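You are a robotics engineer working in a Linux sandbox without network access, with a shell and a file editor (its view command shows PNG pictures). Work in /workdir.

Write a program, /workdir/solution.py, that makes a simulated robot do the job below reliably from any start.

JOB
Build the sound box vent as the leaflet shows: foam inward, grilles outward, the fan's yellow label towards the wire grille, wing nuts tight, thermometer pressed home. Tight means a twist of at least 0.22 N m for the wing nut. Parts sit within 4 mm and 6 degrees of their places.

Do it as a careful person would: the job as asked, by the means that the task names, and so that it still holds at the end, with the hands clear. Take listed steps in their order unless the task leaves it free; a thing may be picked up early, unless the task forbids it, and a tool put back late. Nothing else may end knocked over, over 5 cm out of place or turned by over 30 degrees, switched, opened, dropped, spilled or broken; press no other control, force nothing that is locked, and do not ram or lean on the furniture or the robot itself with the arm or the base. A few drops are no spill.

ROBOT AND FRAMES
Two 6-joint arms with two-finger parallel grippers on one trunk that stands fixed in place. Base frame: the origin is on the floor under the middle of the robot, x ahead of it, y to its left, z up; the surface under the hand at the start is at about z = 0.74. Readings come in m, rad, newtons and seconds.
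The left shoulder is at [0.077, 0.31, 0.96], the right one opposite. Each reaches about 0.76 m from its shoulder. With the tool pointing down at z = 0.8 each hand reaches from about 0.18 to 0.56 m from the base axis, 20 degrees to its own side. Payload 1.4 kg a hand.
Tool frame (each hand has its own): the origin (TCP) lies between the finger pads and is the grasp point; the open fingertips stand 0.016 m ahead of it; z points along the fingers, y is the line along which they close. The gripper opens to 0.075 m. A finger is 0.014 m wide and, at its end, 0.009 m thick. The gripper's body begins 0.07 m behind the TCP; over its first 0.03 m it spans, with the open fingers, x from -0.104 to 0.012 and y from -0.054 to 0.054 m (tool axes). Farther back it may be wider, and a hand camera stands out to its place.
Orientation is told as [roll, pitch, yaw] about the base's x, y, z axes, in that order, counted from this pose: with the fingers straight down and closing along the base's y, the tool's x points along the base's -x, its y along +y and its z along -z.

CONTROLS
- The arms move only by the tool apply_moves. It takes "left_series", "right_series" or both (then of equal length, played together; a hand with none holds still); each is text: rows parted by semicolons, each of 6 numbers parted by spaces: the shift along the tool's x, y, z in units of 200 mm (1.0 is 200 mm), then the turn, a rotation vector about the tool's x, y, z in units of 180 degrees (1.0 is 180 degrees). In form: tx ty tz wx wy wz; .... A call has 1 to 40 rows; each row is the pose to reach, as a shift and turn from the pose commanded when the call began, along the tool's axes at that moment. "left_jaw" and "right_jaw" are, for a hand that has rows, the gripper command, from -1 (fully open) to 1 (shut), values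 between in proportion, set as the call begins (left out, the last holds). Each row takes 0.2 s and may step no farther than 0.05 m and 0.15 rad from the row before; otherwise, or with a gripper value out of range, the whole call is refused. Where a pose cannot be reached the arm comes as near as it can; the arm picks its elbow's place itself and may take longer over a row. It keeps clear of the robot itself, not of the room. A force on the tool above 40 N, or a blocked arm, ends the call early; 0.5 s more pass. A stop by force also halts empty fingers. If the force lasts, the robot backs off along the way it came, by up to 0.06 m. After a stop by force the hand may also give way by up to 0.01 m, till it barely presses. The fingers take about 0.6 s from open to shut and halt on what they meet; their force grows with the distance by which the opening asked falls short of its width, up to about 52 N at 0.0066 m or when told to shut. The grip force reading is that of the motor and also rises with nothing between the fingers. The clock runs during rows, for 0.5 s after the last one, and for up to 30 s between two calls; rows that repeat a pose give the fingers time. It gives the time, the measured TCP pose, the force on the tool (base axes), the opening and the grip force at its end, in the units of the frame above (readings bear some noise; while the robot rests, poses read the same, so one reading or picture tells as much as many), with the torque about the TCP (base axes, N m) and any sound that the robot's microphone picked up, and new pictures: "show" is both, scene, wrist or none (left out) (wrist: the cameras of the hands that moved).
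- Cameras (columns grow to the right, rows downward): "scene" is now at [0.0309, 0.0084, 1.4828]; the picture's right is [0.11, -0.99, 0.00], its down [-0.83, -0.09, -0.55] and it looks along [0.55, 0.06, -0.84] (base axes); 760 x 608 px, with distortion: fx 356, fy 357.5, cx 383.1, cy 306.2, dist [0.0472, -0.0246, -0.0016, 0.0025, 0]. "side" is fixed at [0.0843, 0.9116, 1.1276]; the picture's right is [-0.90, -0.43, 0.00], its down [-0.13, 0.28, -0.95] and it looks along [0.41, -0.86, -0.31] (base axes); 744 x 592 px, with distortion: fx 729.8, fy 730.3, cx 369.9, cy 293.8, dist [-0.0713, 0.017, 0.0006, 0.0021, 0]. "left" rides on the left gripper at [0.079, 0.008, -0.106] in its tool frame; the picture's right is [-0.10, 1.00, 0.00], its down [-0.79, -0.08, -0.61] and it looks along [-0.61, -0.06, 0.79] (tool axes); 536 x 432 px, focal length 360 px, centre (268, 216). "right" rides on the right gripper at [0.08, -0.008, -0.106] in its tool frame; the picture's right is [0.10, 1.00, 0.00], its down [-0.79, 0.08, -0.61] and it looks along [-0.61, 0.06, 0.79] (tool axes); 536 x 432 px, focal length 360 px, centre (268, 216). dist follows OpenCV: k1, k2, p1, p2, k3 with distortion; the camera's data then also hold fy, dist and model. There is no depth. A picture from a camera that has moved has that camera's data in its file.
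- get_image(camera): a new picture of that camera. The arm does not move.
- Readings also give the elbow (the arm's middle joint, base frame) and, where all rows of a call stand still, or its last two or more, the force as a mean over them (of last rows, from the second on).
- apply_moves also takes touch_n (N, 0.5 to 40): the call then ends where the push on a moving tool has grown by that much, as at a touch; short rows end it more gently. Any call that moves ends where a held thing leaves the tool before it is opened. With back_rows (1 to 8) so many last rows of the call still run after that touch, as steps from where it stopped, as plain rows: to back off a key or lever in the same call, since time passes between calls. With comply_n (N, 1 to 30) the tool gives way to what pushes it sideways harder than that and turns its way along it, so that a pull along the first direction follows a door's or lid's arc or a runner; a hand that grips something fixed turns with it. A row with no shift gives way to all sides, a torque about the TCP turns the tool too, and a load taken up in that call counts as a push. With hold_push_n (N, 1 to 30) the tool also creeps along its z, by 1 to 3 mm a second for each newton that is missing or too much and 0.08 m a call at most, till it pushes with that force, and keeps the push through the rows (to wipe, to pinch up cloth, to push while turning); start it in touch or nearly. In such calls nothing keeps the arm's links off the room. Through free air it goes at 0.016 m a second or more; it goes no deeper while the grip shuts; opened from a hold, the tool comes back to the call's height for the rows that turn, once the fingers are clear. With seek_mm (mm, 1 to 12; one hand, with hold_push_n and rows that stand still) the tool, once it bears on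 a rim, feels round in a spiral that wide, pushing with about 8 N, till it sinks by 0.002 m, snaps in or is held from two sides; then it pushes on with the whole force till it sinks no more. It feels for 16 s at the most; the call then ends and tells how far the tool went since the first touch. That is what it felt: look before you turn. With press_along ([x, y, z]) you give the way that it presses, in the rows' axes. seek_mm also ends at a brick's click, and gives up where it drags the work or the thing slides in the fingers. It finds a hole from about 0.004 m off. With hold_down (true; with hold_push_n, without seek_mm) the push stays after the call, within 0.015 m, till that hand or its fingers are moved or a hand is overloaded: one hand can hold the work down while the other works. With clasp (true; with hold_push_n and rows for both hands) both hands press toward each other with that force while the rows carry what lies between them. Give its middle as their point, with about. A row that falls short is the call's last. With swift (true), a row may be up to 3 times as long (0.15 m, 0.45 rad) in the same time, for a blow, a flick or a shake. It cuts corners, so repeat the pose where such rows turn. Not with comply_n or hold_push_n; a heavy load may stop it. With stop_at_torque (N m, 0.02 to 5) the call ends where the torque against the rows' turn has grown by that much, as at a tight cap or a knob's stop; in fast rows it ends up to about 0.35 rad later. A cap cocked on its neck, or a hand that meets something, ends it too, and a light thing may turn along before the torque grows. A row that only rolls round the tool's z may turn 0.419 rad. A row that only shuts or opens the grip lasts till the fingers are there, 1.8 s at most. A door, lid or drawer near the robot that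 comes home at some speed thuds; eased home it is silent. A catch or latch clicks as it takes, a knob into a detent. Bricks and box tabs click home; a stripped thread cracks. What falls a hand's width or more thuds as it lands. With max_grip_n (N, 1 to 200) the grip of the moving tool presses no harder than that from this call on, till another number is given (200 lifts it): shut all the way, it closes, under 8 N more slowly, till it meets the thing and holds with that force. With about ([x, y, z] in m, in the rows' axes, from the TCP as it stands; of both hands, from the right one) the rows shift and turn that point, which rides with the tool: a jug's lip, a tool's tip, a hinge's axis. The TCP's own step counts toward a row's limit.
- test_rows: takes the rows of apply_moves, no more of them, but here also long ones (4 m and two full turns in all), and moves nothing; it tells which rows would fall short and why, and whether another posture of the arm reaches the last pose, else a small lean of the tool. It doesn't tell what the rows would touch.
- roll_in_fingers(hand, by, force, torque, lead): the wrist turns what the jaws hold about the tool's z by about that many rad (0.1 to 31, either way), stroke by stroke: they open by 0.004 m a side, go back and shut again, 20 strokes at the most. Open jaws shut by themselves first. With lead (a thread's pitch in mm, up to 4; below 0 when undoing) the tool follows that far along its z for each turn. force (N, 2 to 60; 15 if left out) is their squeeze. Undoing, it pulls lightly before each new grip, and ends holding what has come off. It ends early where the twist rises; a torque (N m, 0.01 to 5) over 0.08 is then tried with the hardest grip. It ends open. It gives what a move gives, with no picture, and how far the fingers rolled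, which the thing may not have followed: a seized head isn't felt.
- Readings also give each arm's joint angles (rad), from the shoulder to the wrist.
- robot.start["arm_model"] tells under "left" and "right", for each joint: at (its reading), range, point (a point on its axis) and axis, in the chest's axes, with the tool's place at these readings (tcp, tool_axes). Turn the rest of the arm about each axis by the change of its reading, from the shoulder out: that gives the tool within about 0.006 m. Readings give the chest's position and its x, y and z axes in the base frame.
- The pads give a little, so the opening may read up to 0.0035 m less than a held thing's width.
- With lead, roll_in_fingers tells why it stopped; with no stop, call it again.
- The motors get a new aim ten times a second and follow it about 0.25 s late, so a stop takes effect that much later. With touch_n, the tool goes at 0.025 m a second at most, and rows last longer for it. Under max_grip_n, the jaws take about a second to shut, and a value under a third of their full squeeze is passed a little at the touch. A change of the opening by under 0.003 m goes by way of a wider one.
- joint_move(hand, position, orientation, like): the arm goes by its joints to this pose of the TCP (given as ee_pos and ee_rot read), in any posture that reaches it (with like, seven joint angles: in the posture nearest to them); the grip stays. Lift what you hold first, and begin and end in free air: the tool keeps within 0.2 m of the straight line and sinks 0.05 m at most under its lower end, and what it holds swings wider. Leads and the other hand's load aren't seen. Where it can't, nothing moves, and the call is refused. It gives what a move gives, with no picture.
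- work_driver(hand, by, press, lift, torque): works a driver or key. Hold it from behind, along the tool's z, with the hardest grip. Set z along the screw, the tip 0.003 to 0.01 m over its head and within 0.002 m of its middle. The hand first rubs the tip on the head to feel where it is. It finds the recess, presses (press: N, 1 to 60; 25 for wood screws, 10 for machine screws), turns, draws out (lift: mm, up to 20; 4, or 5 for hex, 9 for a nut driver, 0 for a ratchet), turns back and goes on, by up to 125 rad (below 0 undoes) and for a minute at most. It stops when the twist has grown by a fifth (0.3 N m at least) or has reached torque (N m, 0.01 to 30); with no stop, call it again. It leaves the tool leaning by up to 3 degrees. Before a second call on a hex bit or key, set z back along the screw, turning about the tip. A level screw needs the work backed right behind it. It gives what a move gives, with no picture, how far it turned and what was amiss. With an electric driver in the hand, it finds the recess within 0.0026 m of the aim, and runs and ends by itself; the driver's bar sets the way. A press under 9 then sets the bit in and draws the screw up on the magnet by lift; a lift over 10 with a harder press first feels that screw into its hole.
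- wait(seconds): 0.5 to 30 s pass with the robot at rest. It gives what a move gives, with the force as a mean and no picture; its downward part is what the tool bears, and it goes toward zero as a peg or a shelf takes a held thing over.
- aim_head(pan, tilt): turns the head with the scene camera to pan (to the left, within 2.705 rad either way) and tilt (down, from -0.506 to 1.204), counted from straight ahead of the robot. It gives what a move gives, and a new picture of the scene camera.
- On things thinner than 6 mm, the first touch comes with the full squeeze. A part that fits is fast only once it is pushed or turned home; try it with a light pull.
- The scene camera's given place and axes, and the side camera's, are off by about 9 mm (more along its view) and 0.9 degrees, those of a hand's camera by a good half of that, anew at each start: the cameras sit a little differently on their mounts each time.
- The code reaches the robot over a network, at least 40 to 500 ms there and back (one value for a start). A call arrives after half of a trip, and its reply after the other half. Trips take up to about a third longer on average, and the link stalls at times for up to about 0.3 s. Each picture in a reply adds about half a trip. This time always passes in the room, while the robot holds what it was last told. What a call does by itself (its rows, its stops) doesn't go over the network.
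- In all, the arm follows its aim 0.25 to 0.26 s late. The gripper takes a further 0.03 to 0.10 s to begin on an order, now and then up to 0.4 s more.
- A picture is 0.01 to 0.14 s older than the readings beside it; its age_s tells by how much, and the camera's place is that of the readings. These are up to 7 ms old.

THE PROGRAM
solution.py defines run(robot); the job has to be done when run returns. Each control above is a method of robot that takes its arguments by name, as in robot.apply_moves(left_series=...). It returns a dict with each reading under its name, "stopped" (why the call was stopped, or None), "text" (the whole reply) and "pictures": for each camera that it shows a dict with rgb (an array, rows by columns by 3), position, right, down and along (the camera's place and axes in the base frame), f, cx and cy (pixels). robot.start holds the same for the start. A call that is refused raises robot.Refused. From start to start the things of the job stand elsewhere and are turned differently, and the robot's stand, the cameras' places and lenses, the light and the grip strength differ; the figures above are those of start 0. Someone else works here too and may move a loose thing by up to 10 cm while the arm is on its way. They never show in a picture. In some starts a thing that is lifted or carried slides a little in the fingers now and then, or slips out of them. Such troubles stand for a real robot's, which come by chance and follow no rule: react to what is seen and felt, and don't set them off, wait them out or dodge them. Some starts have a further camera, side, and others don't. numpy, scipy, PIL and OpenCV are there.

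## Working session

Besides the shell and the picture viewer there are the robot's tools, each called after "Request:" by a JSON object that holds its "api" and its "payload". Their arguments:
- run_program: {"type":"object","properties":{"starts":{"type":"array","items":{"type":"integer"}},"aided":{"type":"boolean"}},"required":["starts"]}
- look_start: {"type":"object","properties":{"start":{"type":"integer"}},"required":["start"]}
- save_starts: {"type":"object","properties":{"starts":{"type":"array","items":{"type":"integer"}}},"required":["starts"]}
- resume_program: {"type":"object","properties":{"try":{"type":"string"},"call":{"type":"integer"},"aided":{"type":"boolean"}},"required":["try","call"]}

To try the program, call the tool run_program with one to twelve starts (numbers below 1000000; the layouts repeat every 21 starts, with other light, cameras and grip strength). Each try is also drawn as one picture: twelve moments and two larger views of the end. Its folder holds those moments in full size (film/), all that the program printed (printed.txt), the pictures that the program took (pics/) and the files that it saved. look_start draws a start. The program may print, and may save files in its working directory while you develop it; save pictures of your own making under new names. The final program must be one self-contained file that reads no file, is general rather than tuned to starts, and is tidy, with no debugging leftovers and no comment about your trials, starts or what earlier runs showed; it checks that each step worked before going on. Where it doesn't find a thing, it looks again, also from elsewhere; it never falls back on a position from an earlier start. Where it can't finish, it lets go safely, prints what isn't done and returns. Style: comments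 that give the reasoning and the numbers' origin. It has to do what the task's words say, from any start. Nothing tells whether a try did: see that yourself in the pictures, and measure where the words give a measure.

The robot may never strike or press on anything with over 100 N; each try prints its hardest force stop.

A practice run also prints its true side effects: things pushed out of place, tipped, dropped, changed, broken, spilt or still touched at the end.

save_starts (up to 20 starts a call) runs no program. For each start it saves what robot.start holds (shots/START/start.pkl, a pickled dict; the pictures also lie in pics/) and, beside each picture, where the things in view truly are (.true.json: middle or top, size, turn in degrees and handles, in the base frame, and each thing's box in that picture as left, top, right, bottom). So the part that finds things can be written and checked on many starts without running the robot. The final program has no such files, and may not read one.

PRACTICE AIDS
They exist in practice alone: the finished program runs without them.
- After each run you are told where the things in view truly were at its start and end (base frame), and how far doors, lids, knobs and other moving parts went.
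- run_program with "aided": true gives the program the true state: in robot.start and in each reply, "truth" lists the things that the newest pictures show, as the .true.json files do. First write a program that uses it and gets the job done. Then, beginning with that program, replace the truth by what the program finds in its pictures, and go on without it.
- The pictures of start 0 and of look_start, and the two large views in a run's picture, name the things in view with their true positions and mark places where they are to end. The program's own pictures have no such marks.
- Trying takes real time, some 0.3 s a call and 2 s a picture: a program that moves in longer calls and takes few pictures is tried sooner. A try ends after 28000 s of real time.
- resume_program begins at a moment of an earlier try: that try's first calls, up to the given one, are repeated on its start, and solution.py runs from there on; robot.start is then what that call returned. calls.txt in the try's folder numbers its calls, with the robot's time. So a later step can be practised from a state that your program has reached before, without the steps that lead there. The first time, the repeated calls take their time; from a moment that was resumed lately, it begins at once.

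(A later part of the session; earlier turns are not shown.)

```bash
cd /workdir; cat dev/k6.py
```

```text
# ---------------------------------------------------------------------------------------------
# Looking, picking and putting.

# The middle of what a hand's camera sees below its fingertips, as a direction in the tool's axes.
GAZE = np.array([-0.41, 0, 0.91])
# How a thing may sit in the fingers, in the tool's axes: the pads fix all but a slide and a turn on them.
SLIDE = np.array([1 * MM, 0.15 * MM, 1 * MM, 0.3 * DEG, 1.5 * DEG, 0.3 * DEG])
# Half the length of the part of a panel that goes into its slot.
HALF_TAB = dict(baffle=0.018, filter=0.018, louvre=0.018, grille=0.018, fan=0.04, wall=0.06)
TRIES = 7


def park_pose(hand):
    return tool_pose([0.25, 0.48 * SIDE[hand], 1.02], -0.1, 0.5 * SIDE[hand])


class Hands:
    def __init__(self, robot):
        self.rig = Rig(robot)
        self.room, self.world, self.arms, self.troubles = Room(self.rig), self.rig.world, self.rig.arms, 0

    def other(self, arm):
        return next(a for a in self.arms.values() if a is not arm)

    def drive(self, arm, goal):
        arm.follow(arm.route(goal, self.room.obstacles([arm.held], self.other(arm))), jaw=arm.jaw)

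    def park(self, arm):
        goal = ik(arm.name, park_pose(arm.name))[0]
        if np.abs(arm.q - goal).max() > 0.1:
            self.drive(arm, goal)

    def travel(self, arm, T):
        self.park(self.other(arm))
        goal, room = arm.solve(T)
        if room < -0.03:
            raise Trouble("out of reach")
        self.drive(arm, goal)

    def view(self, arm, point, distance, along=-Z, variety=0.0):
        """Bring an empty hand's camera about that far from a point, looking as nearly as it can along a direction."""
        other, random, count = self.other(arm), self.world.random, 2000
        if not other.held:
            self.park(other)
        far = distance * np.where(np.arange(count) % 3, random.uniform(0.7, 1.3, count), random.uniform(1.3, 2.2, count))
        R = tool_pose(np.zeros(3), random.uniform(-45, 25, count) * DEG, random.uniform(-180, 180, count) * DEG)[:, :3, :3]
        eye = point - R @ GAZE * far[:, None]
        q, room = arm.solve(pose(eye - R @ arm.camera.read[:3, 3], R))
        cost = 2 * np.abs(far / distance - 1) - 2 * R @ GAZE @ unit(along) + 0.3 * np.linalg.norm((q - arm.q) * LEVER, axis=1)
        cost += 0.1 * np.abs(q[:, 5]) + variety * random.normal(size=count)
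        ok = np.flatnonzero(room > 0.05)
        ok = ok[np.argsort(cost[ok])][:400]
        own = arm.links + arm.fingers + [arm.hand, arm.camera]
        for k in ok[clearance(arm.boxes(q[ok], OPENING), self.room.obstacles(arm=other)) > 0.03]:
            if self.world.cast(eye[k], (point - eye[k])[None], own)[0][0] > 1 - 0.05 / far[k]:
                arm.jaw = OPENING
                return self.drive(arm, q[k])
        raise Trouble("no view")

    def glance(self, arm, without=None):
        """Take a picture with a hand's camera, and correct the belief by its fingers and the things at rest."""
        picture = self.rig.picture(arm.name)
        fingers = fit(self.world, picture, arm.fingers, 0.1, tries=12)
        T = arm.pose  # DEV
        things, saved = self.room.at_rest([without, arm.held, self.other(arm).held]), self.world.save()
        picture.share = fit(self.world, picture, things, 0.33, tries=150)
        if picture.share < 0.5:
            # The hand may be farther off than reckoned; a wider search counts only if it finds clearly more.
            first, least = self.world.save(), max(picture.share + 0.04, 0.38)
            self.world.restore(saved)
            arm.hand.loosen(2 * PLAY)
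            share = fit(self.world, picture, things, least, tries=200)
            say("   loosened after", picture.share, share)
            if share > least:
                picture.share = share
            else:
                self.world.restore(first)
        say("   glance", arm.name, fingers, picture.share, gap(T, arm.pose)[:3] * 1e3, gap(T, arm.pose)[3:] / DEG)
        snap(self, picture)  # DEV
        return picture

    def confirm(self, picture, thing, node, sigma, level=False):
        """Match one thing anew, allowing its node that much change, or else four times as much. True if it is there."""
        saved, before, results, mirrors = self.world.save(), thing.pose, [], CHROME in thing.shape.material
        for scale in (1, 4):
            node.loosen(scale * sigma, level)
            share = fit(self.world, picture, [thing], tries=32 * scale)
            _, seen, suited = likeness(picture, thing.shape, thing.pose[None], backdrop(self.world, picture, thing, thing.pose[None]))
            say("   confirm", thing.name, scale, share, seen[0], suited[0], gap(before, thing.pose)[:3] * 1e3, gap(before, thing.pose)[3:] / DEG)
            snap(self, picture, thing)  # DEV
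            if share > 0.55 and suited[0] > 0.75:
                return True
            if share > 0.3 and suited[0] > 0.65 - 0.25 * (mirrors or share > 0.55):
                results.append((share + suited[0] - 0.02 * scale, self.world.save()))
            self.world.restore(saved)
        if results:
            self.world.restore(max(results, key=lambda result: result[0])[1])
        return bool(results)

    def sight(self, arm, thing):
        """Check that a thing is where it is believed to be."""
        picture = self.glance(arm, thing if thing.name not in ("floor", "lid") else None)
        sigma = spread(1, 0.3, 0.5, 1) if thing.parent else spread(3, 0.3, 0.3, 3)
        if not self.confirm(picture, thing, thing, sigma, True):
            raise Trouble(f"the {thing.name} is not where it was")

    def sight_held(self, arm, eye=None):
        """Measure how the held thing sits in the fingers."""
        picture, thing = self.glance(eye or arm), arm.held
        if thing.name == "thermometer" and not arm.measured:
            # The pads do not square a disc: it may sit some 20 degrees off any way.
            sigma, T = spread(2, 2, 9, 9), thing.pose
            guesses = T @ pose(thing.shape.centre + 0.015 * Z) @ nudge(self.world.random.normal(size=(3000, 6)) * sigma * [1, 1, 1, 1.3, 1.3, 0])
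            merit = hunt(self.world, picture, thing, guesses @ pose(-thing.shape.centre - 0.015 * Z), sigma / 2, 6)
            say("   in hand", merit, *self.world.note, gap(T, thing.pose)[:3] * 1e3, gap(T, thing.pose)[3:] / DEG)
            arm.grasp.put(arm.hand, np.eye(4), spread(1.5, 1.5, 3, 3))
            thing.hang(arm.grasp, np.zeros(6))
            arm.measured = True
        if not self.confirm(picture, thing, arm.grasp, SLIDE):
            raise Trouble(f"the {thing.name} does not show in the fingers")
        return picture

    def roomiest(self, arm, thing, width, tool):
        """The opening that leaves the fingers most room, towards the thing and towards its neighbours."""
        if thing.name == "floor":
            return width + 0.009  # One finger goes into a slot.
        openings = np.minimum(width + np.array([0.01, 0.014, 0.019, 0.025]), OPENING)
        around = self.room.obstacles([thing])
        room = np.min([clearance(arm.boxes(arm.solve(up(np.full(4, h)) @ tool)[0], openings), around) for h in (0.008, 0.02)], 0)
        return openings[np.argmax(np.minimum(room + 0.004, (openings - width) / 2) - 0.01 * openings)]

    def take(self, arm, thing, grip, force=200):
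        """Come down on a thing and close the fingers on it."""
        def aim(height):
            return up(height) @ skewed(thing, thing.pose @ grip.pose, grip.skew)

        height = rise(thing, thing.pose, aim(0))[0]
        arm.jaw = self.roomiest(arm, thing, opening_for(grip.width, grip.skew) - 0.014, aim(0))
        self.travel(arm, aim(height))
        before = thing.pose
        self.sight(arm, thing)
        if np.linalg.norm(gap(before, thing.pose)[:3]) > 0.006:
            arm.glide(aim(height))
            self.sight(arm, thing)
        arm.home_in(aim(height - 0.008), 0.002, tries=2)
        arm.glide(aim(0.002))
        if np.linalg.norm(gap(arm.pose, aim(0))[:3]) > 0.011:
            raise Trouble(f"the hand is held up on its way to the {thing.name}")
        arm.home_in(aim(0), 0.0015, tries=2)
        if grip.skew:
            thing.put(None, aim(0) @ inv(grip.pose), np.zeros(6))
        self.close(arm, thing, grip, force)

    def close(self, arm, thing, grip, force=200):
        d = gap(grip.pose, inv(thing.pose) @ arm.pose)
        arm.set_jaw(0, max_grip_n=force)
        say("   width", arm.width, grip.width, "grip off", d[:3] * 1e3, d[3:] / DEG)
        # A disc on a panel's face, 3 mm thick, may or may not be between the pads.
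        if not -0.0055 < arm.width - grip.width < 0.003:
            raise Trouble(f"the fingers did not get the {thing.name}")
        # The pads square the thing up and centre it; its slide and turn on them stay as they were.
        self.touched(thing.parent)
        arm.grasp.put(arm.hand, np.eye(4), SLIDE + abs(grip.skew) * np.array([0.005, 0.002, 0.005, 0.15, 0.15, 0.15]))
        thing.put(arm.grasp, inv(grip.pose @ nudge(d * [1, 0, 1, 0, 1, 0])), np.zeros(6))
        arm.held, arm.held_width, arm.measured = thing, arm.width, False

    def touched(self, thing):
        """The board under a thing that was handled may have shifted a little."""
        if thing and thing.line[-1].name in BOARDS:
            thing.line[-1].loosen(spread(1, 0, 0, 0.3), True)

    def pick(self, arm, thing, grip):
        self.take(arm, thing, grip)
        arm.lift(hover(thing.shape, thing.pose, self.room.obstacles([thing])))

    def let_go(self, arm, parent, sigma):
        thing = arm.held
        arm.relax()
        arm.set_jaw(self.roomiest(arm, thing, arm.width, arm.pose))
        thing.hang(parent, sigma)
        self.touched(parent)
        arm.held = None
        arm.lift(rise(thing, thing.pose, arm.pose)[0])

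    def lower(self, arm, seat, eye=None):
        """Carry the held thing over a seat and bring it home there; `eye` is the hand that watches."""
        thing, half = arm.held, HALF_TAB.get(arm.held.name, 0) * bool(seat.depth)
        # A tab goes in by one corner, the other 4.5 mm higher: then only its thickness has to meet the slot.
        side, cock, grip = 1, 0.00225 / (half or np.inf), inv(thing.pose) @ arm.pose
        if half:
            # It is the corner nearer to the fingers, and after trouble the other one, unless the joints' ends say otherwise.
            room = arm.solve(up(np.array([[0], [0.1]])) @ seat.pose @ pose(R=turn(1, np.array([cock, -cock]))) @ grip)[1].min(0)
            side = (1, -1)[np.argmax(np.minimum(room, 0.05) + (0.1 * grip[0, 3] + 1e-4) * (-1) ** self.troubles * np.array([1, -1]))]
        foot = thing.shape.corners[:, 2].min() * Z + side * half * X

        def tool(height, x=-0.003 * bool(half), y=0.0, lean=1):
            """The tool's pose for the foot at that height. Beside neighbours the top also leans 3 degrees away from them."""
            R = turn(1, side * lean * cock) @ turn(0, -np.sign(seat.aside) * lean * 3 * DEG)
            return up(height) @ seat.pose @ pose(foot + [side * x, y, 0], R) @ pose(-foot) @ inv(thing.pose) @ arm.pose

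        def miss(T):
            """How far the thing's foot is from where it would be with the tool at T."""
            return carry(thing.pose, foot) - carry(T @ inv(arm.pose) @ thing.pose, foot)

        def above():
            return (carry(thing.pose, foot) - carry(seat.pose, foot))[2]

        def press(*poses):
            arm.glide(*poses, step=0.003, touching=True)
            say("   down", above() * 1e3, gap(seat.pose, thing.pose)[:3] * 1e3, gap(seat.pose, thing.pose)[3:] / DEG, arm.force)

        height = hover(thing.shape, seat.pose, self.room.obstacles([thing]))
        way = [(h, seat.aside) for h in np.arange(height, seat.depth + 0.02, -0.03)]
        between_studs = thing.name == "wall" and seat.aside
        if between_studs:
            way = [(height, 0.002), (0.102, 0.002), (0.035, seat.aside)]
        self.travel(arm, tool(height, y=way[0][1] if way else 0, lean=0))
        if self.sight_held(arm).share < 0.33 and seat.depth and not eye:
            raise Trouble("the place does not show")
        if eye:
            arm.glide(tool(height))
            self.view(eye, carry(seat.pose, foot) + [0, 0.13 * SIDE[eye.name] * (thing.name == "lid"), seat.depth], 0.27, [0, -SIDE[eye.name], -0.8])
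            self.sight_held(arm, eye)
        for h, aside in way:
            if between_studs and h < 0.1:
                # The other panels stand 1.6 mm inside a wall and the studs 8 mm outside: once it is past
                # the studs' tops, it slides down along them, which also squares it.
                arm.glide(tool(0.102, y=-0.012, lean=0), tool(0.065, y=-0.012, lean=0), learn=False)
                h, aside = (h, aside) if above() < 0.074 else (0.065, -0.012)
            arm.home_in(tool(h, y=aside, lean=0), 0.002, carry(inv(arm.pose) @ thing.pose, foot), 1)
            if above() > h + 0.008:
                raise Trouble(f"the {thing.name} is held up on its way down")
            arm.home_in(tool(h, y=aside, lean=0), 0.003, carry(inv(arm.pose) @ thing.pose, foot), 1)
        if not seat.depth:
            arm.home_in(tool(0.007), 0.002, carry(inv(arm.pose) @ thing.pose, foot), 2)
            # Down till the thing stays behind, which shows that it stands.
            for height in (-0.004, -0.008, -0.012, -0.016):
                press(tool(height))
                if above() > height + 0.003:
                    break
            return
        for attempt in range(4 if half else 7):
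            # What the cameras tell is off by up to a millimetre, so later tries are strewn about it.
            x, y = self.world.random.normal(size=2) * 0.0007 * (attempt > 1) - [0.003 * bool(half), 0]
            arm.glide(tool(seat.depth + 0.008, x, y))
            if attempt % 2 or not attempt and height > seat.depth + 0.02:
                self.sight_held(arm, eye)
            # The joints keep their aim best once they all run downwards, so the aim is checked just above the rim.
            for again in range(3):
                if again:
                    arm.glide(tool(seat.depth + 0.008, x, y))
                arm.glide(T := tool(seat.depth + 0.003, x, y))
                say("   aim", miss(T) * 1e3, gap(T, arm.pose)[3:] / DEG)
                if np.linalg.norm(miss(T)[:2]) + 0.16 * abs(gap(T, arm.pose)[5]) * (thing.name == "lid") < 0.0009 + 0.0008 * bool(half):
                    break
            low = seat.depth - 0.0055 - 0.001 * attempt * bool(half)
            press(tool(low, x, y))
            if half:
                # The wrist gives about 2 mm for each newton, so against friction a sweep of 9 mm moves the corner
                # by some 3 mm. It drops in, slides to the slot's end, and the rest of the tab follows.
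                if above() > seat.depth - 0.0045:
                    press(*[tool(low, y=sweep) for sweep in (0.009, -0.009, 0)])
                # A joint that turns back may lift the hand by 5 mm, so the aim first goes well below where the corner is.
< truncated lines 266-403 >
... stays behind, so that the thing does not fall.
                    for T in up(-np.arange(0.01, 0.3, 0.01)) @ arm.pose:
                        arm.glide(T, touching=True)
                        if arm.pose[2, 3] > T[2, 3] + 0.006:
                            break
                    self.let_go(arm, None, np.zeros(6))
            with contextlib.suppress(Trouble):
                self.park(arm)

    def bring(self, thing, goals, finish=None):
        """Bring a thing to one of the goals, whatever regrips, searches and new tries that takes."""
        holder, self.troubles = None, 0
        for _ in range(2 * TRIES):
            try:
                if not holder and not thing.sure:
                    self.locate(thing, goals)
                    for seat in goals:
                        if thing.parent is seat.parent and np.allclose(thing.T, seat.T):
                            return seat
                planner = Planner(self.room, thing, holder, variety=min(self.troubles, 3))
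                leg = planner.leg(goals, dearest=7) or (planner if holder or thing.parent else planner.widen()).leg(goals, self.rests(thing))
                if leg:
                    arm, grip, seat = leg
                    if not holder:
                        self.pick(arm, thing, grip)
                    if seat in goals:
                        (finish or self.put)(arm, seat)
                        return seat
                    self.put(arm, seat)
                    holder = None
                    continue
                meeting = planner.meeting(goals)
                if not meeting and (holder or thing.parent):
                    raise Trouble("no way to bring the " + thing.name)
                if not meeting:
                    if not self.stand_up(thing):
                        self.rake(thing)
                    continue
                giver, grip, taker, other_grip, air = meeting
                if not holder:
                    self.pick(giver, thing, grip)
                self.hand_over(giver, taker, other_grip, air)
                holder = taker
            except Trouble as trouble:
                say("  TROUBLE", trouble, self.rig.robot.n)
                self.troubles += 1
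                if self.troubles >= TRIES:
                    raise
                with contextlib.suppress(Trouble):
                    self.recover()
                    if self.troubles % 2 == 0 or "place" in str(trouble):
                        self.review()
                holder, thing.sure = next((arm for arm in self.arms.values() if arm.held), None), False
        raise Trouble(f"the {thing.name} could not be put in its place")

    def rests(self, thing):
        """Places where a thing can be put down to be gripped anew: slots, where a panel stands safest, and level free spots."""
        room, kind, around = self.room, thing.name, self.room.obstacles([thing])
        if kind == "lid":
            # Only the rack, which is empty by now, has room for it.
            rack = room.things["rack"][0]
            seats = [Seat(rack, place(x, y, yaw)) for x in (-40, 0) for y in (50, 86) for yaw in range(0, 360, 10)]
            spares = clearance(boxes([(np.array([up(0.02) @ seat.pose for seat in seats]), thing.shape)]), around)
            return [seat for seat, spare in zip(seats, spares) if spare > 0.012]
        # The walls' slots run close by the baffles, so a panel comes down outside of them.
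        seats = [Seat(board, T, TAB * MM - T[2, 3], 0.007 * np.sign(T[1, 3] * T[1, 1]) * (board.name == "floor" and abs(T[1, 3]) > 0.05))
                 for board, T in (room.slots(kind) if kind in SEATS else [])]
        spares = clearance(boxes([(np.array([up(0.018) @ seat.pose for seat in seats]).reshape(-1, 4, 4), thing.shape)]), around)
        seats = [seat for seat, spare in zip(seats, spares) if spare > 0.004]
        spots = patch(np.array([0.42, 0]), 0.7, 0.025)
        far = np.min([np.linalg.norm(spots - arm_root(hand)[:2], axis=1) for hand in SIDE], 0)
        spots, far = (v[(far < 0.56) & room.on_table(spots, 0.06)] for v in (spots, far))
        levels = room.ground(spots, thing)
        on_floor = (np.abs(carry(inv(room.things["floor"][0].pose), np.insert(spots, 2, 0, axis=1))[:, :2]) < [0.17, 0.095]).all(1)
        # The closed box, which both hands reach, will do for the small parts that do not roll.
        on_floor &= kind not in ("buffer", "nut")
        ways = attitudes(kind, 0)
        ways = ways[:2] if kind == "thermometer" else ways if kind in SEATS and thing.pose[2, 2] < 0.5 else ways[:1]
        for way in ways:
            poses = sweep([way], spots, np.arange(0, 360, 360 if kind == "buffer" else 20) * DEG).reshape(len(spots), -1, 4, 4)
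            poses[..., 2, 3] += levels[:, None]
            # All that it stands on must be level for 25 mm around, and nothing may stand within 25 mm of it.
            corners = carry(way, thing.shape.corners)
            reach = np.linalg.norm(corners[corners[:, 2] < 0.005, :2], axis=1).max() + 0.025
            level = np.all([np.abs(room.ground(spots + reach * heading(a)[:2], thing) - levels) < 0.002 for a in range(0, 360, 45)], 0)
            free = clearance(boxes([(up(0.025) @ poses.reshape(-1, 4, 4), thing.shape)]), around).reshape(len(spots), -1) > 0.024
            free &= (level & ~on_floor)[:, None]
            # Spots 8 cm apart are enough to choose from: the roomy ones, at an easy reach.
            rank = 1 + free.mean(1) + 10 * clearance(boxes([(up(0.07) @ poses[:, 0], thing.shape)]), around, 0.07) - 4 * np.abs(far - 0.36)
            rank *= free.any(1)
            while rank.max() > 0:
                k = rank.argmax()
                seats += [Seat(room.table, inv(room.table.pose) @ T, cost=1.5) for T in poses[k, free[k]]]
                rank[np.linalg.norm(spots - spots[k], axis=1) < 0.08] = 0
        return seats

    def drag(self, thing, xs, ys, yaws, price, force=200):
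        """Slide a board to the cheapest of these places that is free. False if there is no way."""
        start, around = thing.pose, self.room.obstacles([thing])
        around = around[0][1:], around[1][1:]
        spare = min(0.008, clearance(boxes([(start[None], thing.shape)]), around)[0] - 0.001)
        x, y, yaw = (v.ravel() for v in np.meshgrid(xs, ys, yaws))
        places = flat_pose(x, y, start[2, 3], yaw_of(start) + wrap(yaw - yaw_of(start), math.pi))
        free = np.all([clearance(boxes([(start @ nudge(part * gap(start, places)), thing.shape)]), around) > spare for part in np.linspace(0, 1, 7)], 0)
        # With its middle 45 mm from the table's edge (33 mm from the drawn-in rim), no push on a slot or stud tips it.
        places = places[free & self.room.on_table(places[:, :3, 3], 0.033)]
        costs = price(places)
        goals = [Seat(self.room.table, inv(self.room.table.pose) @ places[k], cost=costs[k]) for k in np.argsort(costs)[:60]]
        say("  plan drag", start[:2, 3] * 1e3, spare, len(goals), [np.append(goal.pose[:2, 3] * 1e3, yaw_of(goal.pose) / DEG) for goal in goals[:1]])
        leg = goals and Planner(self.room, thing, dragging=True).leg(goals)
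        if not leg:
            return False
        arm, grip, goal = leg
        self.take(arm, thing, grip, force)
        for _ in range(2):
            arm.glide(goal.pose @ inv(thing.pose) @ arm.pose, learn=False)
        self.let_go(arm, None, np.zeros(6))
        thing.put(None, flat_pose(*thing.pose[:2, 3], start[2, 3], yaw_of(thing.pose)), spread(3, 0.3, 0.05, 2))
        self.view(arm, thing.pose[:3, 3], 0.3)
        self.sight(arm, thing)
        thing.sure = True
        tell(self, thing)  # DEV
        return True

    def stroke(self, arm, thing, path, opening):
        """Come down beside or on a thing and move the fingers along a path, given in the thing's axes as it lies now."""
        height, arm.jaw = rise(thing, thing.pose, thing.pose @ path[0])[0], opening
        self.travel(arm, up(height) @ thing.pose @ path[0])
        self.sight(arm, thing)
        arm.home_in(up(height - 0.008) @ thing.pose @ path[0], 0.002, tries=2)
        arm.glide(thing.pose @ path[0], learn=False)
        arm.glide(*thing.pose @ path[1:], step=0.008, learn=False)
        say("   stroked", gap(thing.pose @ path[-1], arm.pose)[:3] * 1e3, arm.force)
        arm.relax()
        arm.lift(height, learn=False)
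        thing.put(None, pose(arm.pose[:3, 3] * [1, 1, 0] - (thing.pose @ path[0])[:3, 3] * [1, 1, 0]) @ thing.pose, np.zeros(6))
        thing.sure = False

    def rake(self, thing):
        """Pull a thing that cannot be gripped where it is to a roomier place within easy reach, with the shut fingers laid over its edge."""
        random, count, options = self.world.random, 6000, []
        around, centre = self.room.obstacles([thing]), middle(thing)
        corners = carry(thing.pose, thing.shape.corners[8:16] if thing.name == "lid" else thing.shape.corners)
        bearing, lean, over, length = random.uniform([-math.pi, 0, 0.008, 0.025], [math.pi, 70 * DEG, 0.025, 0.1], (count, 4)).T
        R = turn(2, bearing) @ turn(1, -lean) @ DOWN
        away, beneath = turn(2, bearing)[..., 0], R[..., 0]
        # The fingers' underside, some 5 mm from their middle, lies on the corner that stands out most against it.
        edge = corners[(corners @ (1e-3 * Z - beneath).T).argmax(0)]
        edge = centre * [1, 1, 0] + away * ((edge - centre) * away).sum(1)[:, None] + edge * Z
        tools = pose(edge - 0.005 * beneath + (over[:, None] - 0.0156) * R[..., 2],
                     R @ turn(0, random.uniform(-0.5, 0.5, count)) @ turn(2, random.uniform(-math.pi, math.pi, count)))
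        pulls = pose(-np.linspace(0, 1, 5)[:, None, None] * away * length[:, None])
        way = np.array([clearance(boxes([(up(0.004) @ pull @ thing.pose, thing.shape)]), around) for pull in pulls])
        ends = carry(pulls[-1], centre)
        free = (way.min(0) > np.minimum(way[0], 0.002) - 0.001) & self.room.on_table(ends, 0.05)
        roomy = clearance(boxes([(up(0.02) @ pulls[-1] @ thing.pose, thing.shape)]), (around[0][1:], around[1][1:]))
        for arm in self.arms.values():
            q, room = arm.solve(np.array([up(rise(thing, thing.pose, tools)) @ tools, *pulls[::2] @ tools]))
            awkward = np.abs(np.linalg.norm((ends - arm_root(arm.name))[:, :2], axis=1) - 0.38)
            # Fingers that reach deep and stand steep are least likely to slip over the edge.
            cost = np.where(free, strain(room.min(0)) + 30 * awkward - 40 * roomy - 100 * over * np.cos(lean) + lean, np.inf)
            ok = np.argsort(cost)[:min(800, np.isfinite(cost).sum())]
            if len(ok):
                spare = np.min([clearance(arm.boxes(joints[ok], 0.0), around, 0.02) for joints in q], 0)
                clear = (spare > 0) & (clearance(arm.boxes(q[1, ok], 0.0), boxes([(thing.pose, thing.shape)])) > -0.005)
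                options += [(cost[k] + 0.002 / (s + 0.001), arm, k) for k, s in zip(ok[clear], spare[clear])]
        if not options:
            raise Trouble(f"the {thing.name} cannot be reached")
        cost, arm, k = min(options, key=lambda option: option[0])
        say("  plan rake", thing.name, arm.name, len(options), cost, centre * 1e3, pulls[-1, k, :2, 3] * 1e3, tools[k, :3, 2], over[k] * 1e3)
        self.stroke(arm, thing, inv(thing.pose) @ up(np.array([-0.002, -0.004])) @ pulls[[0, -1], k] @ tools[k], 0.002)

    def stand_up(self, thing):
        """Push a panel that lies flat against a board's side, and tilt it up there with both fingertips. False if there is no way."""
        centre, corners, options = middle(thing), carry(thing.pose, thing.shape.corners), []
        if thing.name not in SEATS or abs(thing.pose[2, 1]) < 0.5 or corners[:, 2].min() > TABLE_Z + 0.008:
            return False
        thick, angles = np.ptp(thing.shape.corners[:, 1]), np.linspace(-math.pi / 6, math.pi / 2, 9).clip(0)
        for board, quarter in itertools.product([self.room.things[kind][0] for kind in ("tray", "rack", "floor")], range(4)):
            # In this frame the thing lies at the origin, and the board's side is `far` ahead along x.
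            frame = flat_pose(*centre[:2], TABLE_Z, yaw_of(board.pose) + quarter * math.pi / 2)
            side, own = carry(inv(frame) @ board.pose, board.shape.corners[:8]), carry(inv(frame), corners)
            far, axis = side[:, 0].min(), 2 * (abs(frame[:3, 0] @ thing.pose[:3, 2]) > abs(frame[:3, 0] @ thing.pose[:3, 0]))
            long, wide = np.ptp(thing.shape.corners[:, [axis, 2 - axis]], axis=0)
            if not (0 < far < 0.2 and side[:, 1].min() < -0.015 and side[:, 1].max() > 0.015 and long < 0.1):
                continue
            around = self.room.obstacles([thing])
            slides = frame @ flat_pose(np.linspace(0, max(far - own[:, 0].max() - 0.005, 0), 8), 0, 0.004, 0) @ inv(frame) @ thing.pose
            if clearance(boxes([(slides, thing.shape)]), self.room.obstacles([thing, board])).min() < 0:
                continue
            # The fingertips ride on its near edge while its far edge slides into the corner. Only friction lifts it, so
            # they aim into it by some 15 mm (6 N), and dwell before they rise.
            radii = long - self.world.random.uniform(0.013, 0.02) * (1 - 0.35 * angles)
            arc = [[far - thick / 2 * math.sin(a) - r * math.cos(a), 0, r * math.sin(a) + 0.4 * thick * math.cos(a)] for r, a in zip(radii, angles)]
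            points = np.array([[own[:, 0].min() - 0.008, 0, 0.4 * thick], *arc])
            for arm, lean, flip in itertools.product(self.arms.values(), range(0, 50, 8), (1, -1)):
                T = pinch(np.zeros(3), flip * Y, slant(lean))
                tips = carry(T, TIP * MM)[:2]
                path = frame @ pose(points - tips[tips[:, 0].argmax()]) @ T
                path = up(np.maximum(TABLE_Z + 0.002 - carry(path, TIP * MM)[..., 2].min(1), 0)) @ path
                q, room = arm.solve(np.array([up(0.04) @ path[0], *path]))
                spare = clearance(arm.boxes(q, 0.55 * min(wide, 0.1)), (around[0][1:], around[1][1:])).min()
                if spare > 0.002 and clearance(arm.boxes(q, 0.05), around).min() > -0.002:
                    # The fingers' front edges are straight, their back edges slope by 42 degrees.
                    cost = strain(room.min()) + 10 * far + 0.003 / spare + abs(lean - (40 if flip > 0 else 16)) / 15 + (board.name != "tray")
                    options.append((cost, arm, inv(thing.pose) @ path, 0.55 * min(wide, 0.1)))
        cost, *best = min(options, key=lambda option: option[0], default=[np.inf])
        if np.isfinite(cost):
            say("  plan stand up", thing.name, best[0].name, len(options), cost, (thing.pose @ best[1])[[0, -1], :3, 3] * 1e3, (thing.pose @ best[1][0])[:3, 2])
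            self.stroke(best[0], thing, *best[1:])
        return np.isfinite(cost)
```

```bash
cd /workdir; sed -n 262,408p dev/k6.py
```

```text
                # by some 3 mm. It drops in, slides to the slot's end, and the rest of the tab follows.
                if above() > seat.depth - 0.0045:
                    press(*[tool(low, y=sweep) for sweep in (0.009, -0.009, 0)])
                # A joint that turns back may lift the hand by 5 mm, so the aim first goes well below where the corner is.
                low = min(low, above()) - 0.007 - 0.001 * attempt
                press(tool(low), tool(low, 0.009), tool(min(low, -0.003), 0.007, lean=0))
                press(tool(-0.004, 0, lean=0))
            else:
                if above() > seat.depth - 0.003:
                    # It bears on the rim, and is trailed round in a widening spiral.
                    press(*[tool(low, *(0.002 + a / 110000) * heading(a)[:2]) for a in range(0, 541, 60)], tool(low, x, y))
                if above() < seat.depth - 0.003:
                    press(up(-0.004 - above()) @ arm.pose)
            self.touched(seat.parent)
            if above() < 0.0038 + 0.0015 * bool(half):
                return
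            arm.relax()
            arm.lift(seat.depth + 0.006 - above(), learn=False)
        raise Trouble(f"the {thing.name} does not go home")

    def put(self, arm, seat):
        """Put the held thing in its seat, let go, and see that it is there."""
        thing = arm.held
        self.lower(arm, seat, self.other(arm) if thing.name in ("lid", "thermometer") and seat.depth else None)
        self.let_go(arm, seat.parent, SEATED)
        if seat.depth:
            thing.put(seat.parent, seat.T, spread(1, 2, 1, 1))
        else:
            thing.put(None, pose([*thing.pose[:2, 3], seat.pose[2, 3]], seat.pose[:3, :3]), np.zeros(6))
            thing.loosen(spread(2, 0.3, 0.3, 4), True)
        self.sight(arm, thing)
        say("   lies", gap(seat.pose, thing.pose)[:3] * 1e3, gap(seat.pose, thing.pose)[3:] / DEG)
        tell(self, thing)  # DEV
        if seat.depth:
            if not sits(thing, seat.pose, spread(4, 3.5 + 20 * (thing.name == "thermometer"), 6, 6)):
                raise Trouble(f"the {thing.name} does not sit right")
            thing.put(seat.parent, seat.T, SEATED)
        thing.sure = True

    def hand_over(self, giver, taker, grip, air):
        thing = giver.held
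        self.travel(giver, air @ inv(thing.pose) @ giver.pose)
        self.sight_held(giver)
        taker.jaw = opening_for(grip.width)
        self.drive(taker, taker.solve(thing.pose @ grip.pose @ up(-0.06))[0])
        for back in (0.03, 0.015):
            picture = self.glance(taker)
            share = fit(self.world, picture, giver.fingers + [thing], 0.3, tries=150)
            say("   met", share)
            snap(self, picture, thing)  # DEV
            if share < 0.3:
                raise Trouble("the hands do not find each other")
            taker.home_in(thing.pose @ grip.pose @ up(-back), 0.002, tries=2)
        taker.home_in(thing.pose @ grip.pose, 0.0012, tries=3)
        self.close(taker, thing, grip)
        giver.held = None
        giver.set_jaw(opening_for(giver.width))
        giver.glide(giver.pose @ up(-0.05))

    def overview(self):
        for arm in self.arms.values():
            self.park(arm)
        return self.rig.picture("scene")

    def examine(self, thing, point, seats, attempt):
        """Look for a thing near a point from close by. A fair match has to show again in a second view."""
        earlier = thing.pose if thing.parent else None
        for look in range(3):
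            arm = self.arms["left" if point[1] > 0 else "right"]
            # A standing panel is seen aslant, so that its face shows.
            face = thing.pose[:3, 1] * (thing.name in SEATS and abs(thing.pose[2, 1]) < 0.3)
            along = face * np.sign(face @ (point - arm_root(arm.name))) - Z
            self.view(arm, point, min(0.19 + thing.shape.radius, 0.32) + 0.05 * (attempt > 0 and not look), along, 0.15 * bool(attempt + look))
            picture, saved = self.glance(arm, thing), self.world.save()
            merit = self.room.find(picture, thing, point, seats, askew=attempt > 0)
            snap(self, picture, thing)  # DEV
            if merit < 0.4:
                self.world.restore(saved)
                return False
            point = middle(thing)
            plain = picture.inside(picture.project(point), 30) and self.room.read_marks(picture, thing)
            if plain and (merit > 1.5 or earlier is not None and sits(thing, earlier, spread(8, 6, 15, 15))):
                tell(self, thing)  # DEV
                return True
            earlier = thing.pose
        return False

    def locate(self, thing, seats=()):
        """Find a thing anew: where it was last; else where the head thinks it sees it; else all over the table."""
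        last, tried = middle(thing), []
        last[2] = max(last[2], TABLE_Z)
        spots = sorted((spot for spot in patch(last, 1.2, 0.2) if self.room.on_table(spot, -0.05) and spot[0] < 0.85 and abs(spot[1]) < 0.7),
                       key=lambda spot: np.linalg.norm(spot - last[:2]))
        points = [last, None, last, None, None] + [np.append(spot, TABLE_Z + 0.03) for spot in spots[1:]]
        for attempt, point in enumerate(points):
            if point is None:
                if self.room.find(self.overview(), thing, None, seats, tried) < 0.3:
                    continue
                point = middle(thing)
            with contextlib.suppress(Trouble):
                if self.examine(thing, point, seats, attempt):
                    thing.sure = True
                    return
            tried.append(point)
            thing.put(None, NOWHERE, np.zeros(6))
        thing.put(None, NOWHERE @ pose(last), np.zeros(6))
        raise Trouble(f"the {thing.name} cannot be found")

    def review(self):
        """See with the head whether someone has moved a board."""
        picture = self.overview()
        for board in (self.room.things[kind][0] for kind in BOARDS):
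            if not board.parent:
                saved, before = self.world.save(), board.pose
                merit = self.room.find(picture, board, middle(board))
                if merit < 0.8 or np.linalg.norm(middle(board) - carry(before, board.shape.centre)) < 0.015:
                    self.world.restore(saved)

    def recover(self):
        """After trouble: open a hand that has lost its load, and lift both hands clear. Returns the hand that still holds."""
        for arm in self.arms.values():
            if arm.held and arm.width < arm.held_width - 0.004:
                x, y = middle(arm.held)[:2]
                arm.held.put(None, flat_pose(x, y, self.room.ground(np.array([[x, y]]), arm.held)[0], yaw_of(arm.held.pose)), np.zeros(6))
                arm.held = None
            if not arm.held and arm.jaw == 0:
                arm.set_jaw(opening_for(max(arm.width, 0.02)))
            if arm.pose[2, 3] < 0.93:
                arm.lift(0.04, learn=False)
        return next((arm for arm in self.arms.values() if arm.held), None)

    def give_up(self):
        """Put down whatever is held, on a free spot if there is a way, and draw both hands back."""
        with contextlib.suppress(Trouble):
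            arm = self.recover()
            leg = arm and Planner(self.room, arm.held, arm).leg(self.rests(arm.held))
            if leg:
                self.put(arm, leg[2])
        for arm in self.arms.values():
            with contextlib.suppress(Trouble):
                if arm.held:
                    # Straight down until the hand stays behind, so that the thing does not fall.
                    for T in up(-np.arange(0.01, 0.3, 0.01)) @ arm.pose:
                        arm.glide(T, touching=True)
                        if arm.pose[2, 3] > T[2, 3] + 0.006:
                            break
                    self.let_go(arm, None, np.zeros(6))
```

```bash
cd /workdir; cat dev/k7.py; cat dev/xlog.py
```

```text
PITCH = 0.001
# The job asks for 0.22 N m; the reading holds up to 0.1 N m of the wrist's own friction, and some noise.
TIGHT = 0.4
# A nut slides 7.5 mm on to its stud before the thread takes, and meets its buffer a little over 12 half turns later.
NUT_START, FREE_HALF_TURNS = STUD_TOP - 7.5, 11


class Winder:
    """A hand that turns one nut clockwise by its hub, in half turns, since the wings repeat so and the wrist has little more."""

    def __init__(self, arm, seat):
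        ways = grips("nut").pose
        self.arm, self.nut, self.seat, self.half_turns, self.angle = arm, arm.held, seat, 0, 0.0
        self.grip = Grip(ways[np.abs(ways - inv(self.nut.pose) @ arm.pose).sum((1, 2)).argmin()], 0.014, 0)

    def note(self, sigma):
        """Tell the belief how far down its stud the nut has come, and how it is turned."""
        sunk = (self.half_turns + self.angle / math.pi) * PITCH / 2
        self.nut.put(self.seat.parent, self.seat.T @ flat_pose(0, 0, -sunk, -self.angle), sigma)

    def begin(self):
        """Start from where the hand has the nut. The way is reckoned in the readings' frame, so that their errors drop out."""
        arm = self.arm
        self.axis = inv(arm.pose) @ pose(self.nut.pose[:3, 3])
        self.start = fk(arm.name, arm.q) @ self.axis @ flat_pose(0, 0, self.half_turns * PITCH / 2, self.angle)
        self.note(SEATED)
        arm.held = None

    def turn_to(self, angle, step, pause=0, push=0.001, **options):
        """After a pause of so many rows, turn the hand in rows of that step, aiming a little deeper than the thread leads.
        Returns the torque at rest, or None if the turn was stopped."""
        arm, angles = self.arm, np.linspace(self.angle, angle, 1 + max(1, math.ceil(abs(angle - self.angle) / step - 1e-6)))[1:]
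        tools = self.start @ flat_pose(0, 0, -(self.half_turns + 0.5) * PITCH / 2 - push, -angles) @ inv(self.axis)
        reply = arm.follow([arm.q] * pause + list(ik(arm.name, tools)[0]), learn=False, swift=step > 0.15, **options)
        reached = (1 - yaw_of(inv(self.start) @ fk(arm.name, arm.q) @ self.axis)) % (2 * math.pi) - 1
        say("   twist", self.half_turns, angle / DEG, reached / DEG, reply["t"], gap(tools[-1], fk(arm.name, arm.q))[:3] * 1e3, arm.force, np.array(reply[arm.name + "_wrist_torque"]) * 100, arm.width * 1e3)
        self.angle = reached if reply["stopped"] else angle
        if not arm.jaw and not 0.008 < arm.width < 0.02:
            raise Trouble("the fingers have lost the nut")
        return None if reply["stopped"] else reply[arm.name + "_wrist_torque"][2]

    def advance(self, by, step, **options):
        """Turn the nut on; after each half turn the open fingers go back round the wings first."""
        if self.angle > math.pi - 0.01:
            self.turn_to(0, 0.35, 2, 0, jaw=0.056)
            self.half_turns += 1
            options.update(pause=3, jaw=0)
        return self.turn_to(min(self.angle + by, math.pi), step, **options)

    def run_down(self):
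        while self.half_turns + self.angle / math.pi < FREE_HALF_TURNS - 0.01:
            # A stop may come of a mere jolt; the torque at rest tells.
            if self.advance(math.pi, 0.29, stop_at_torque=0.3) is None and (self.advance(2 * DEG, 0.07) or 0) > 0.2:
                return

    def tighten(self):
        # A stop comes 0.3 s late and the wrist gives 0.18 N m a degree, so the hand turns slowly; since the
        # torque reads true only at rest, it goes on in small steps from the first sign of resistance.
        fine, limit = 1, self.half_turns + 14
        while self.half_turns < limit:
            torque = self.advance(2 * DEG, 0.07) if fine else self.advance(60 * DEG, 0.03, stop_at_torque=0.2)
            if fine and torque is not None and torque > TIGHT:
                say("   tight", self.half_turns, self.angle / DEG, torque)
                return
            fine = 8 if torque is None or torque > 0.2 else max(fine - 1, 0)
        raise Trouble("the nut does not get tight")


class Job(Hands):
    def survey(self):
        for name, arm in self.arms.items():
            raised = up(max(0, 0.97 - arm.pose[2, 3])) @ arm.pose
            arm.follow([ik(name, raised)[0], ik(name, park_pose(name))[0]], jaw=OPENING)
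        self.rig.call("aim_head", pan=0.0, tilt=0.95)
        self.room.survey(self.rig.picture("scene"))
        self.floor, self.lid, self.seated, self.winders = self.room.things["floor"][0], self.room.things["lid"][0], {}, []

    def calibrate(self):
        for name in ("right", "left"):
            arm = self.arms[name]
            for point, far in ((self.floor.pose[:3, 3], 0.34), (self.room.things["tray" if name == "right" else "rack"][0].pose[:3, 3], 0.3)):
                self.view(arm, point, far)
                self.glance(arm)
        self.room.place_table()

    def draw_near(self):
        """The lid can come no nearer than the floor lets it, and a hand can turn a nut only within 0.5 m of its arm's root."""
        def price(T):
            studs = carry(T, np.insert(np.array(STUDS) * MM, 2, 0, axis=1))
            far = np.min([np.linalg.norm((studs - arm_root(hand))[..., :2], axis=-1) for hand in SIDE], 0).max(-1)
            return 40 * T[:, 0, 3] + 120 * np.maximum(far - 0.465, 0) + 5 * np.abs(T[:, 0, 0]) + 10 * np.abs(T[:, 1, 3] - y)

        x, y = self.floor.pose[:2, 3]
        if x + 0.16 * abs(self.floor.pose[0, 0]) > 0.39:
            self.drag(self.floor, np.arange(min(x, 0.36), x + 0.001, 0.005), y + np.arange(-5, 6) * 0.01, np.arange(81, 100, 3) * DEG, price)

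    def seats(self, kind, k, both=False):
        x, y, yaw = SEATS[kind][k]
        return [Seat(self.floor, place(x, y, yaw + a), TAB * MM, -0.0065 * (kind == "wall")) for a in ((0, 180) if both else (0,))]

    def panel(self, thing, seats):
        self.bring(thing, seats)
        self.seated[thing] = seats

    def inner(self, kind, k):
        """Of several alike, the nearest goes first, which clears the way to the farther ones."""
        waiting = [thing for thing in self.room.things[kind] if thing not in self.seated]
        thing = min(waiting, key=lambda thing: (thing.parent is None, middle(thing)[0]))
        self.panel(thing, self.seats(kind, k, kind in ("baffle", "filter")))

    def inspect(self):
        """A panel that was nudged may stay leaning in its slot, by 12 degrees. Look at each, and seat such a one anew."""
        waiting = list(self.seated)
        for look in range(6):
            if not waiting:
                return
            point = np.mean([middle(thing) for thing in waiting[:None if look < 2 else 1]], 0)
            arm = self.arms["left" if (point[1] > 0) == (look % 2 == 0) else "right"]
            self.view(arm, point, 0.3, variety=0.1 * look)
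            picture = self.glance(arm)
            for thing in list(waiting):
                saved, seat, shares = self.world.save(), thing.pose, []
                for sigma in (SEATED, spread(1, 2, 7, 2)):
                    self.world.restore(saved)
                    thing.loosen(sigma)
                    shares.append(fit(self.world, picture, [thing], tries=100))
                say("   inspect", thing.name, shares, gap(seat, thing.pose)[:3] * 1e3, gap(seat, thing.pose)[3:] / DEG)
                if shares[1] > max(shares[0] + 0.15, 0.45) and not sits(thing, seat, spread(3.5, 3, 4.5, 5)):
                    self.bring(thing, self.seated[thing])
                    break
                self.world.restore(saved)
                if shares[0] > 0.4:
                    waiting.remove(thing)

    def wall(self, k):
        self.inspect()
        near = min(self.seats("wall", 0) + self.seats("wall", 1), key=lambda seat: seat.pose[0, 3] * (1 - 2 * k))
        self.panel(self.room.things["wall"][k], [near])

    def close_lid(self):
        self.inspect()
        seat = Seat(self.floor, place(0, 0, 0, TALL), (STUD_TOP - TALL) * MM)
        for _ in range(5):
            with contextlib.suppress(Trouble):
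                if not self.lid.sure:
                    self.locate(self.lid)
                if Planner(self.room, self.lid).leg([seat], self.rests(self.lid)):
                    break
                (x, y), self.lid.sure = self.lid.pose[:2, 3], False
                if not self.drag(self.lid, np.arange(0.48, x - 0.005, 0.005), y + np.arange(-4, 5) * 0.01, [yaw_of(self.floor.pose)],
                                 lambda T: 40 * T[:, 0, 3] - 10 * np.abs(T[:, 1, 3]), 6):
                    self.rake(self.lid)
            self.recover()
        self.bring(self.lid, [seat])

    def studs(self, kind, height, twist=0.0):
        """Seats on each stud that waits for such a part, with the part's foot that high above the floor."""
        def bears(part, at):
            return any(thing.parent is self.floor and np.allclose(thing.T[:2, 3] / MM, at, atol=20) for thing in self.room.things[part])

        return [Seat(self.floor, place(*at, yaw, height), (STUD_TOP - height) * MM, twist=twist)
                for at in STUDS if not bears(kind, at) and (kind == "buffer" or bears("buffer", at))
                for yaw in range(0, 360, 20 if twist else 360)]

    def buffer(self, k):
        self.bring(self.room.things["buffer"][k], self.studs("buffer", TALL + LID))

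    def nut(self, k):
        """The studs stand outside the walls, so one tight nut alone would lever the lid up: all four go on loosely first."""
        self.bring(self.room.things["nut"][k], self.studs("nut", NUT_START, -math.pi), self.start_nut)

    def start_nut(self, arm, seat):
        self.lower(arm, seat)
        winder = Winder(arm, seat)
        self.wind(winder, winder.run_down)
        self.winders.append(winder)

    def tighten(self, k):
        self.wind(self.winders[k], self.winders[k].tighten)

    def wind(self, winder, work):
        """Take a nut on its stud, work on it, let go and see that it is there. After trouble, look at it and begin anew."""
        arm, nut = winder.arm, winder.nut
        for attempt in range(4):
            try:
                if attempt:
                    self.recover()
                    self.view(arm, middle(nut), 0.18, variety=0.1)
                    self.read_wings(winder)
                if not arm.held:
                    self.take(arm, nut, winder.grip)
                winder.begin()
                work()
                arm.relax()
                arm.set_jaw(0.056)
                arm.lift(0.035)
                self.floor.loosen(spread(2, 0, 0, 1), True)
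                return self.read_wings(winder)
            except Trouble as trouble:
                say("  TROUBLE", trouble, self.rig.robot.n)
                if attempt == 3:
                    raise

    def read_wings(self, winder):
        """See that a nut is on its stud, and how it is turned."""
        nut, done = winder.nut, winder.half_turns * math.pi + winder.angle
        winder.note(SEATED)
        picture, T = self.glance(winder.arm, nut), nut.pose
        merit = hunt(self.world, picture, nut, T @ flat_pose(0, 0, 0, np.arange(-15, 15) * 6 * DEG), spread(1, 2, 0.5, 4))
        say("   wings", merit, *self.world.note, gap(T, nut.pose)[:3] * 1e3, gap(T, nut.pose)[3:] / DEG)
        snap(self, picture, nut)  # DEV
        there = merit > 0.4 and sits(nut, T, spread(4, 8, 15, 1))
        if there:
            # A half turn that is all but done counts as done, so that the next grip has the whole range before it.
            turns, angle = divmod(done - wrap(yaw_of(inv(T) @ nut.pose), math.pi) + 0.15, math.pi)
            winder.half_turns, winder.angle = int(turns), angle - 0.15
        winder.note(SEATED)
        tell(self, nut)  # DEV
        tell(self, self.lid)  # DEV
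        if not there:
            raise Trouble("the nut does not show on its stud")

    def thermometer(self):
        """Stand its stem in the lid's hole, as deep as the grip allows, and push it home with the fingertips."""
        thing, home = self.room.things["thermometer"][0], place(*PROBE_HOLE, 0, LID)
        self.bring(thing, [Seat(self.lid, place(*PROBE_HOLE, yaw, LID + out), (30 - out) * MM, cost=out / 10)
                           for out in (8, 18) for yaw in range(0, 360, 30)])
        thing.loosen(spread(0, 5, 0, 0))
        tips = self.lid.pose @ home @ up(0.0098) @ np.array([tip_pinch(heading(a), tilt) for a in range(0, 360, 20) for tilt in (0, 12, 24)])
        for push in (0.015, 0.028, 0.04):
            options = [(strain(np.minimum(*arm.solve(up(np.array([[-push], [0.04]])) @ tips)[1])) - 3 * tips[:, 2, 2] * -1, arm) for arm in self.arms.values()]
            cost, arm = min(options, key=lambda option: option[0].min())
            grip = inv(self.lid.pose) @ tips[cost.argmin()]
            arm.jaw = 0.002
            self.travel(arm, up(0.04) @ self.lid.pose @ grip)
            self.glance(arm, thing)
            arm.home_in(up(0.025) @ self.lid.pose @ grip, 0.002, tries=2)
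            arm.glide(up(-push) @ self.lid.pose @ grip, step=0.005, learn=False)
            say("   pushed", gap(self.lid.pose @ grip, arm.pose)[:3] * 1e3, arm.force)
            arm.relax()
            arm.lift(0.04)
            thing.put(self.lid, home, spread(0.5, 4, 1, 0))
            self.view(arm, middle(thing), 0.2, [1, 0, -0.7])
            self.sight(arm, thing)
            say("   lies", thing.T[:3, 3] * 1e3)
            if thing.T[2, 3] - home[2, 3] < 0.0025:
                return
        raise Trouble("the thermometer does not go home")

    def steps(self):
        P = functools.partial
        return [self.survey, self.calibrate, self.draw_near] + [P(self.inner, "baffle", k) for k in (2, 1, 0)] + [
            P(self.inner, "fan", 0), P(self.inner, "filter", 0), P(self.inner, "louvre", 0), P(self.inner, "grille", 0),
            P(self.wall, 0), P(self.wall, 1), self.close_lid] + [
            P(self.buffer, k) for k in range(4)] + [P(self.nut, k) for k in range(4)] + [
            P(self.tighten, k) for k in (3, 2, 1, 0)] + [self.thermometer]


# ---- development only ----
import pickle, time, traceback, io, zlib, types, os
np.set_printoptions(suppress=True, linewidth=250, precision=2)
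def _f(x):
    if isinstance(x, (float, np.floating)): return '%.4g' % x if abs(x) < .1 else '%.2f' % x
    if isinstance(x, np.ndarray): return '[' + ' '.join('%.1f' % v for v in x.ravel()) + ']'
    if isinstance(x, (tuple, list)): return '(' + ' '.join(map(_f, x)) + ')'
    return str(x)
def say(*a):
    with open('out.txt', 'a') as f: print(*map(_f, a), file=f)
class Logged:
    def __init__(s, robot, n=0):
        s.r = robot; s.start = robot.start; s.Refused = robot.Refused; s.n = n; s.cap = 1e9; s.truth = {}; s.log = []; s.note(robot.start)
    def note(s, o):
        s.t = o.get('t', getattr(s, '__dict__').get('t', 0))
        if 'truth' in o and o.get('pictures'): s.truth = o['truth']
    def __getattr__(s, name):
        def f(**k):
            if s.t > s.cap: raise RuntimeError('step takes too long')
            s.n += 1; o = getattr(s.r, name)(**k); s.note(o)
            s.log.append((s.n, name, k, {a: b for a, b in o.items() if a != 'pictures'}))
            if o.get('pictures'): s.pic = o['pictures']
            for key in o:
                if 'reach' in key or 'sound' in key or 'heard' in key or key == 'stopped' and o[key]: say('   !!', s.n, key, str(o[key])[:150])
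            return o
        return f
_known = lambda: {**{'shape ' + k: v for k, v in SHAPES.items()}, **{k: v for k, v in globals().items() if isinstance(v, type) and v.__module__ == Rig.__module__}}
def dumps(job):
    ids = {id(v): k for k, v in _known().items()}; ids[id(job.rig.robot)] = 'robot'
    class P(pickle.Pickler):
        def persistent_id(s, o): return ids.get(id(o))
    b = io.BytesIO(); P(b).dump(job); return zlib.compress(b.getvalue(), 1)
def loads(b, robot=None):
    known = _known(); known['robot'] = robot or 'robot'
    class U(pickle.Unpickler):
        def persistent_load(s, k): return known[k]
    return U(io.BytesIO(zlib.decompress(b))).load()
def snap(job, picture, thing=None):
    R = job.rig.robot; cam = [k for k, a in job.arms.items() if a.camera is picture.camera] or ['scene']
    open('snap_%03d.pkl' % R.n, 'wb').write(pickle.dumps((cam[0], {k: cv2.imencode('.png', v)[1] if k == 'rgb' else v for k, v in R.pic[cam[0]].items()}, dumps(job))))
    say('      @%d' % R.n) if thing is None else None
NAMES = dict(floor='vent floor', lid='vent lid', baffle='foam baffle', fan='cooling fan', filter='blue dust filter', louvre='louvre panel', grille='wire grille panel', wall='side wall', buffer='rubber buffer', nut='wing nut', thermometer='thermometer')
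def tell(job, thing):
    tr = [t for t in job.rig.robot.truth if NAMES[thing.name] in t['name']]
    if tr:
        c = carry(thing.pose, thing.shape.centre); t = min(tr, key=lambda t: np.linalg.norm(t['centre'] - c))
        say('   truth', thing.name, np.array(t['centre']) * 1e3, t['yaw'], t['tilt'], 'belief off', (c - t['centre']) * 1e3)
STEP_CAP = 420
def wanted(job, k):
    if MODE == 'full': return True
    if k in (3, 4, 5):
        bs = [b for b in job.room.things['baffle'] if b not in job.seated]
        if any(b.pose[2, 2] < .5 or middle(b)[0] > .74 for b in bs): return True
    if k == 6 and job.room.things['fan'][0].pose[2, 2] < .5: return True
    return k in MODE
def run(robot):
    fails = 0
    R = Logged(robot); job = Job(R)
    try:
        S = job.steps()
        for k in (range(len(S)) if MODE == 'full' else sorted(range(len(S)), key=lambda k: MODE.index(k) if k in MODE and k > 12 else k - 100)):
            step = S[k]
            if k and not wanted(job, k): continue
            say('== step', k, getattr(step, 'args', ''), 'call', R.n, 'cpu', time.process_time(), 't', R.t)
            R.cap = R.t + STEP_CAP
            try: step()
            except Exception as e:
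                say('FAILED', k, traceback.format_exc()[-700:]); fails += 1
                if fails >= 3 or k in (0, 1, 2, 10, 11, 12): break
                R.cap = R.t + 100; job.give_up()
        R.cap = 1e9; job.give_up()
        say('== end call', R.n, 't', R.t)
    except Exception:
        say(traceback.format_exc())
    finally:
        pickle.dump(R.log, open('log.pkl', 'wb'))
```

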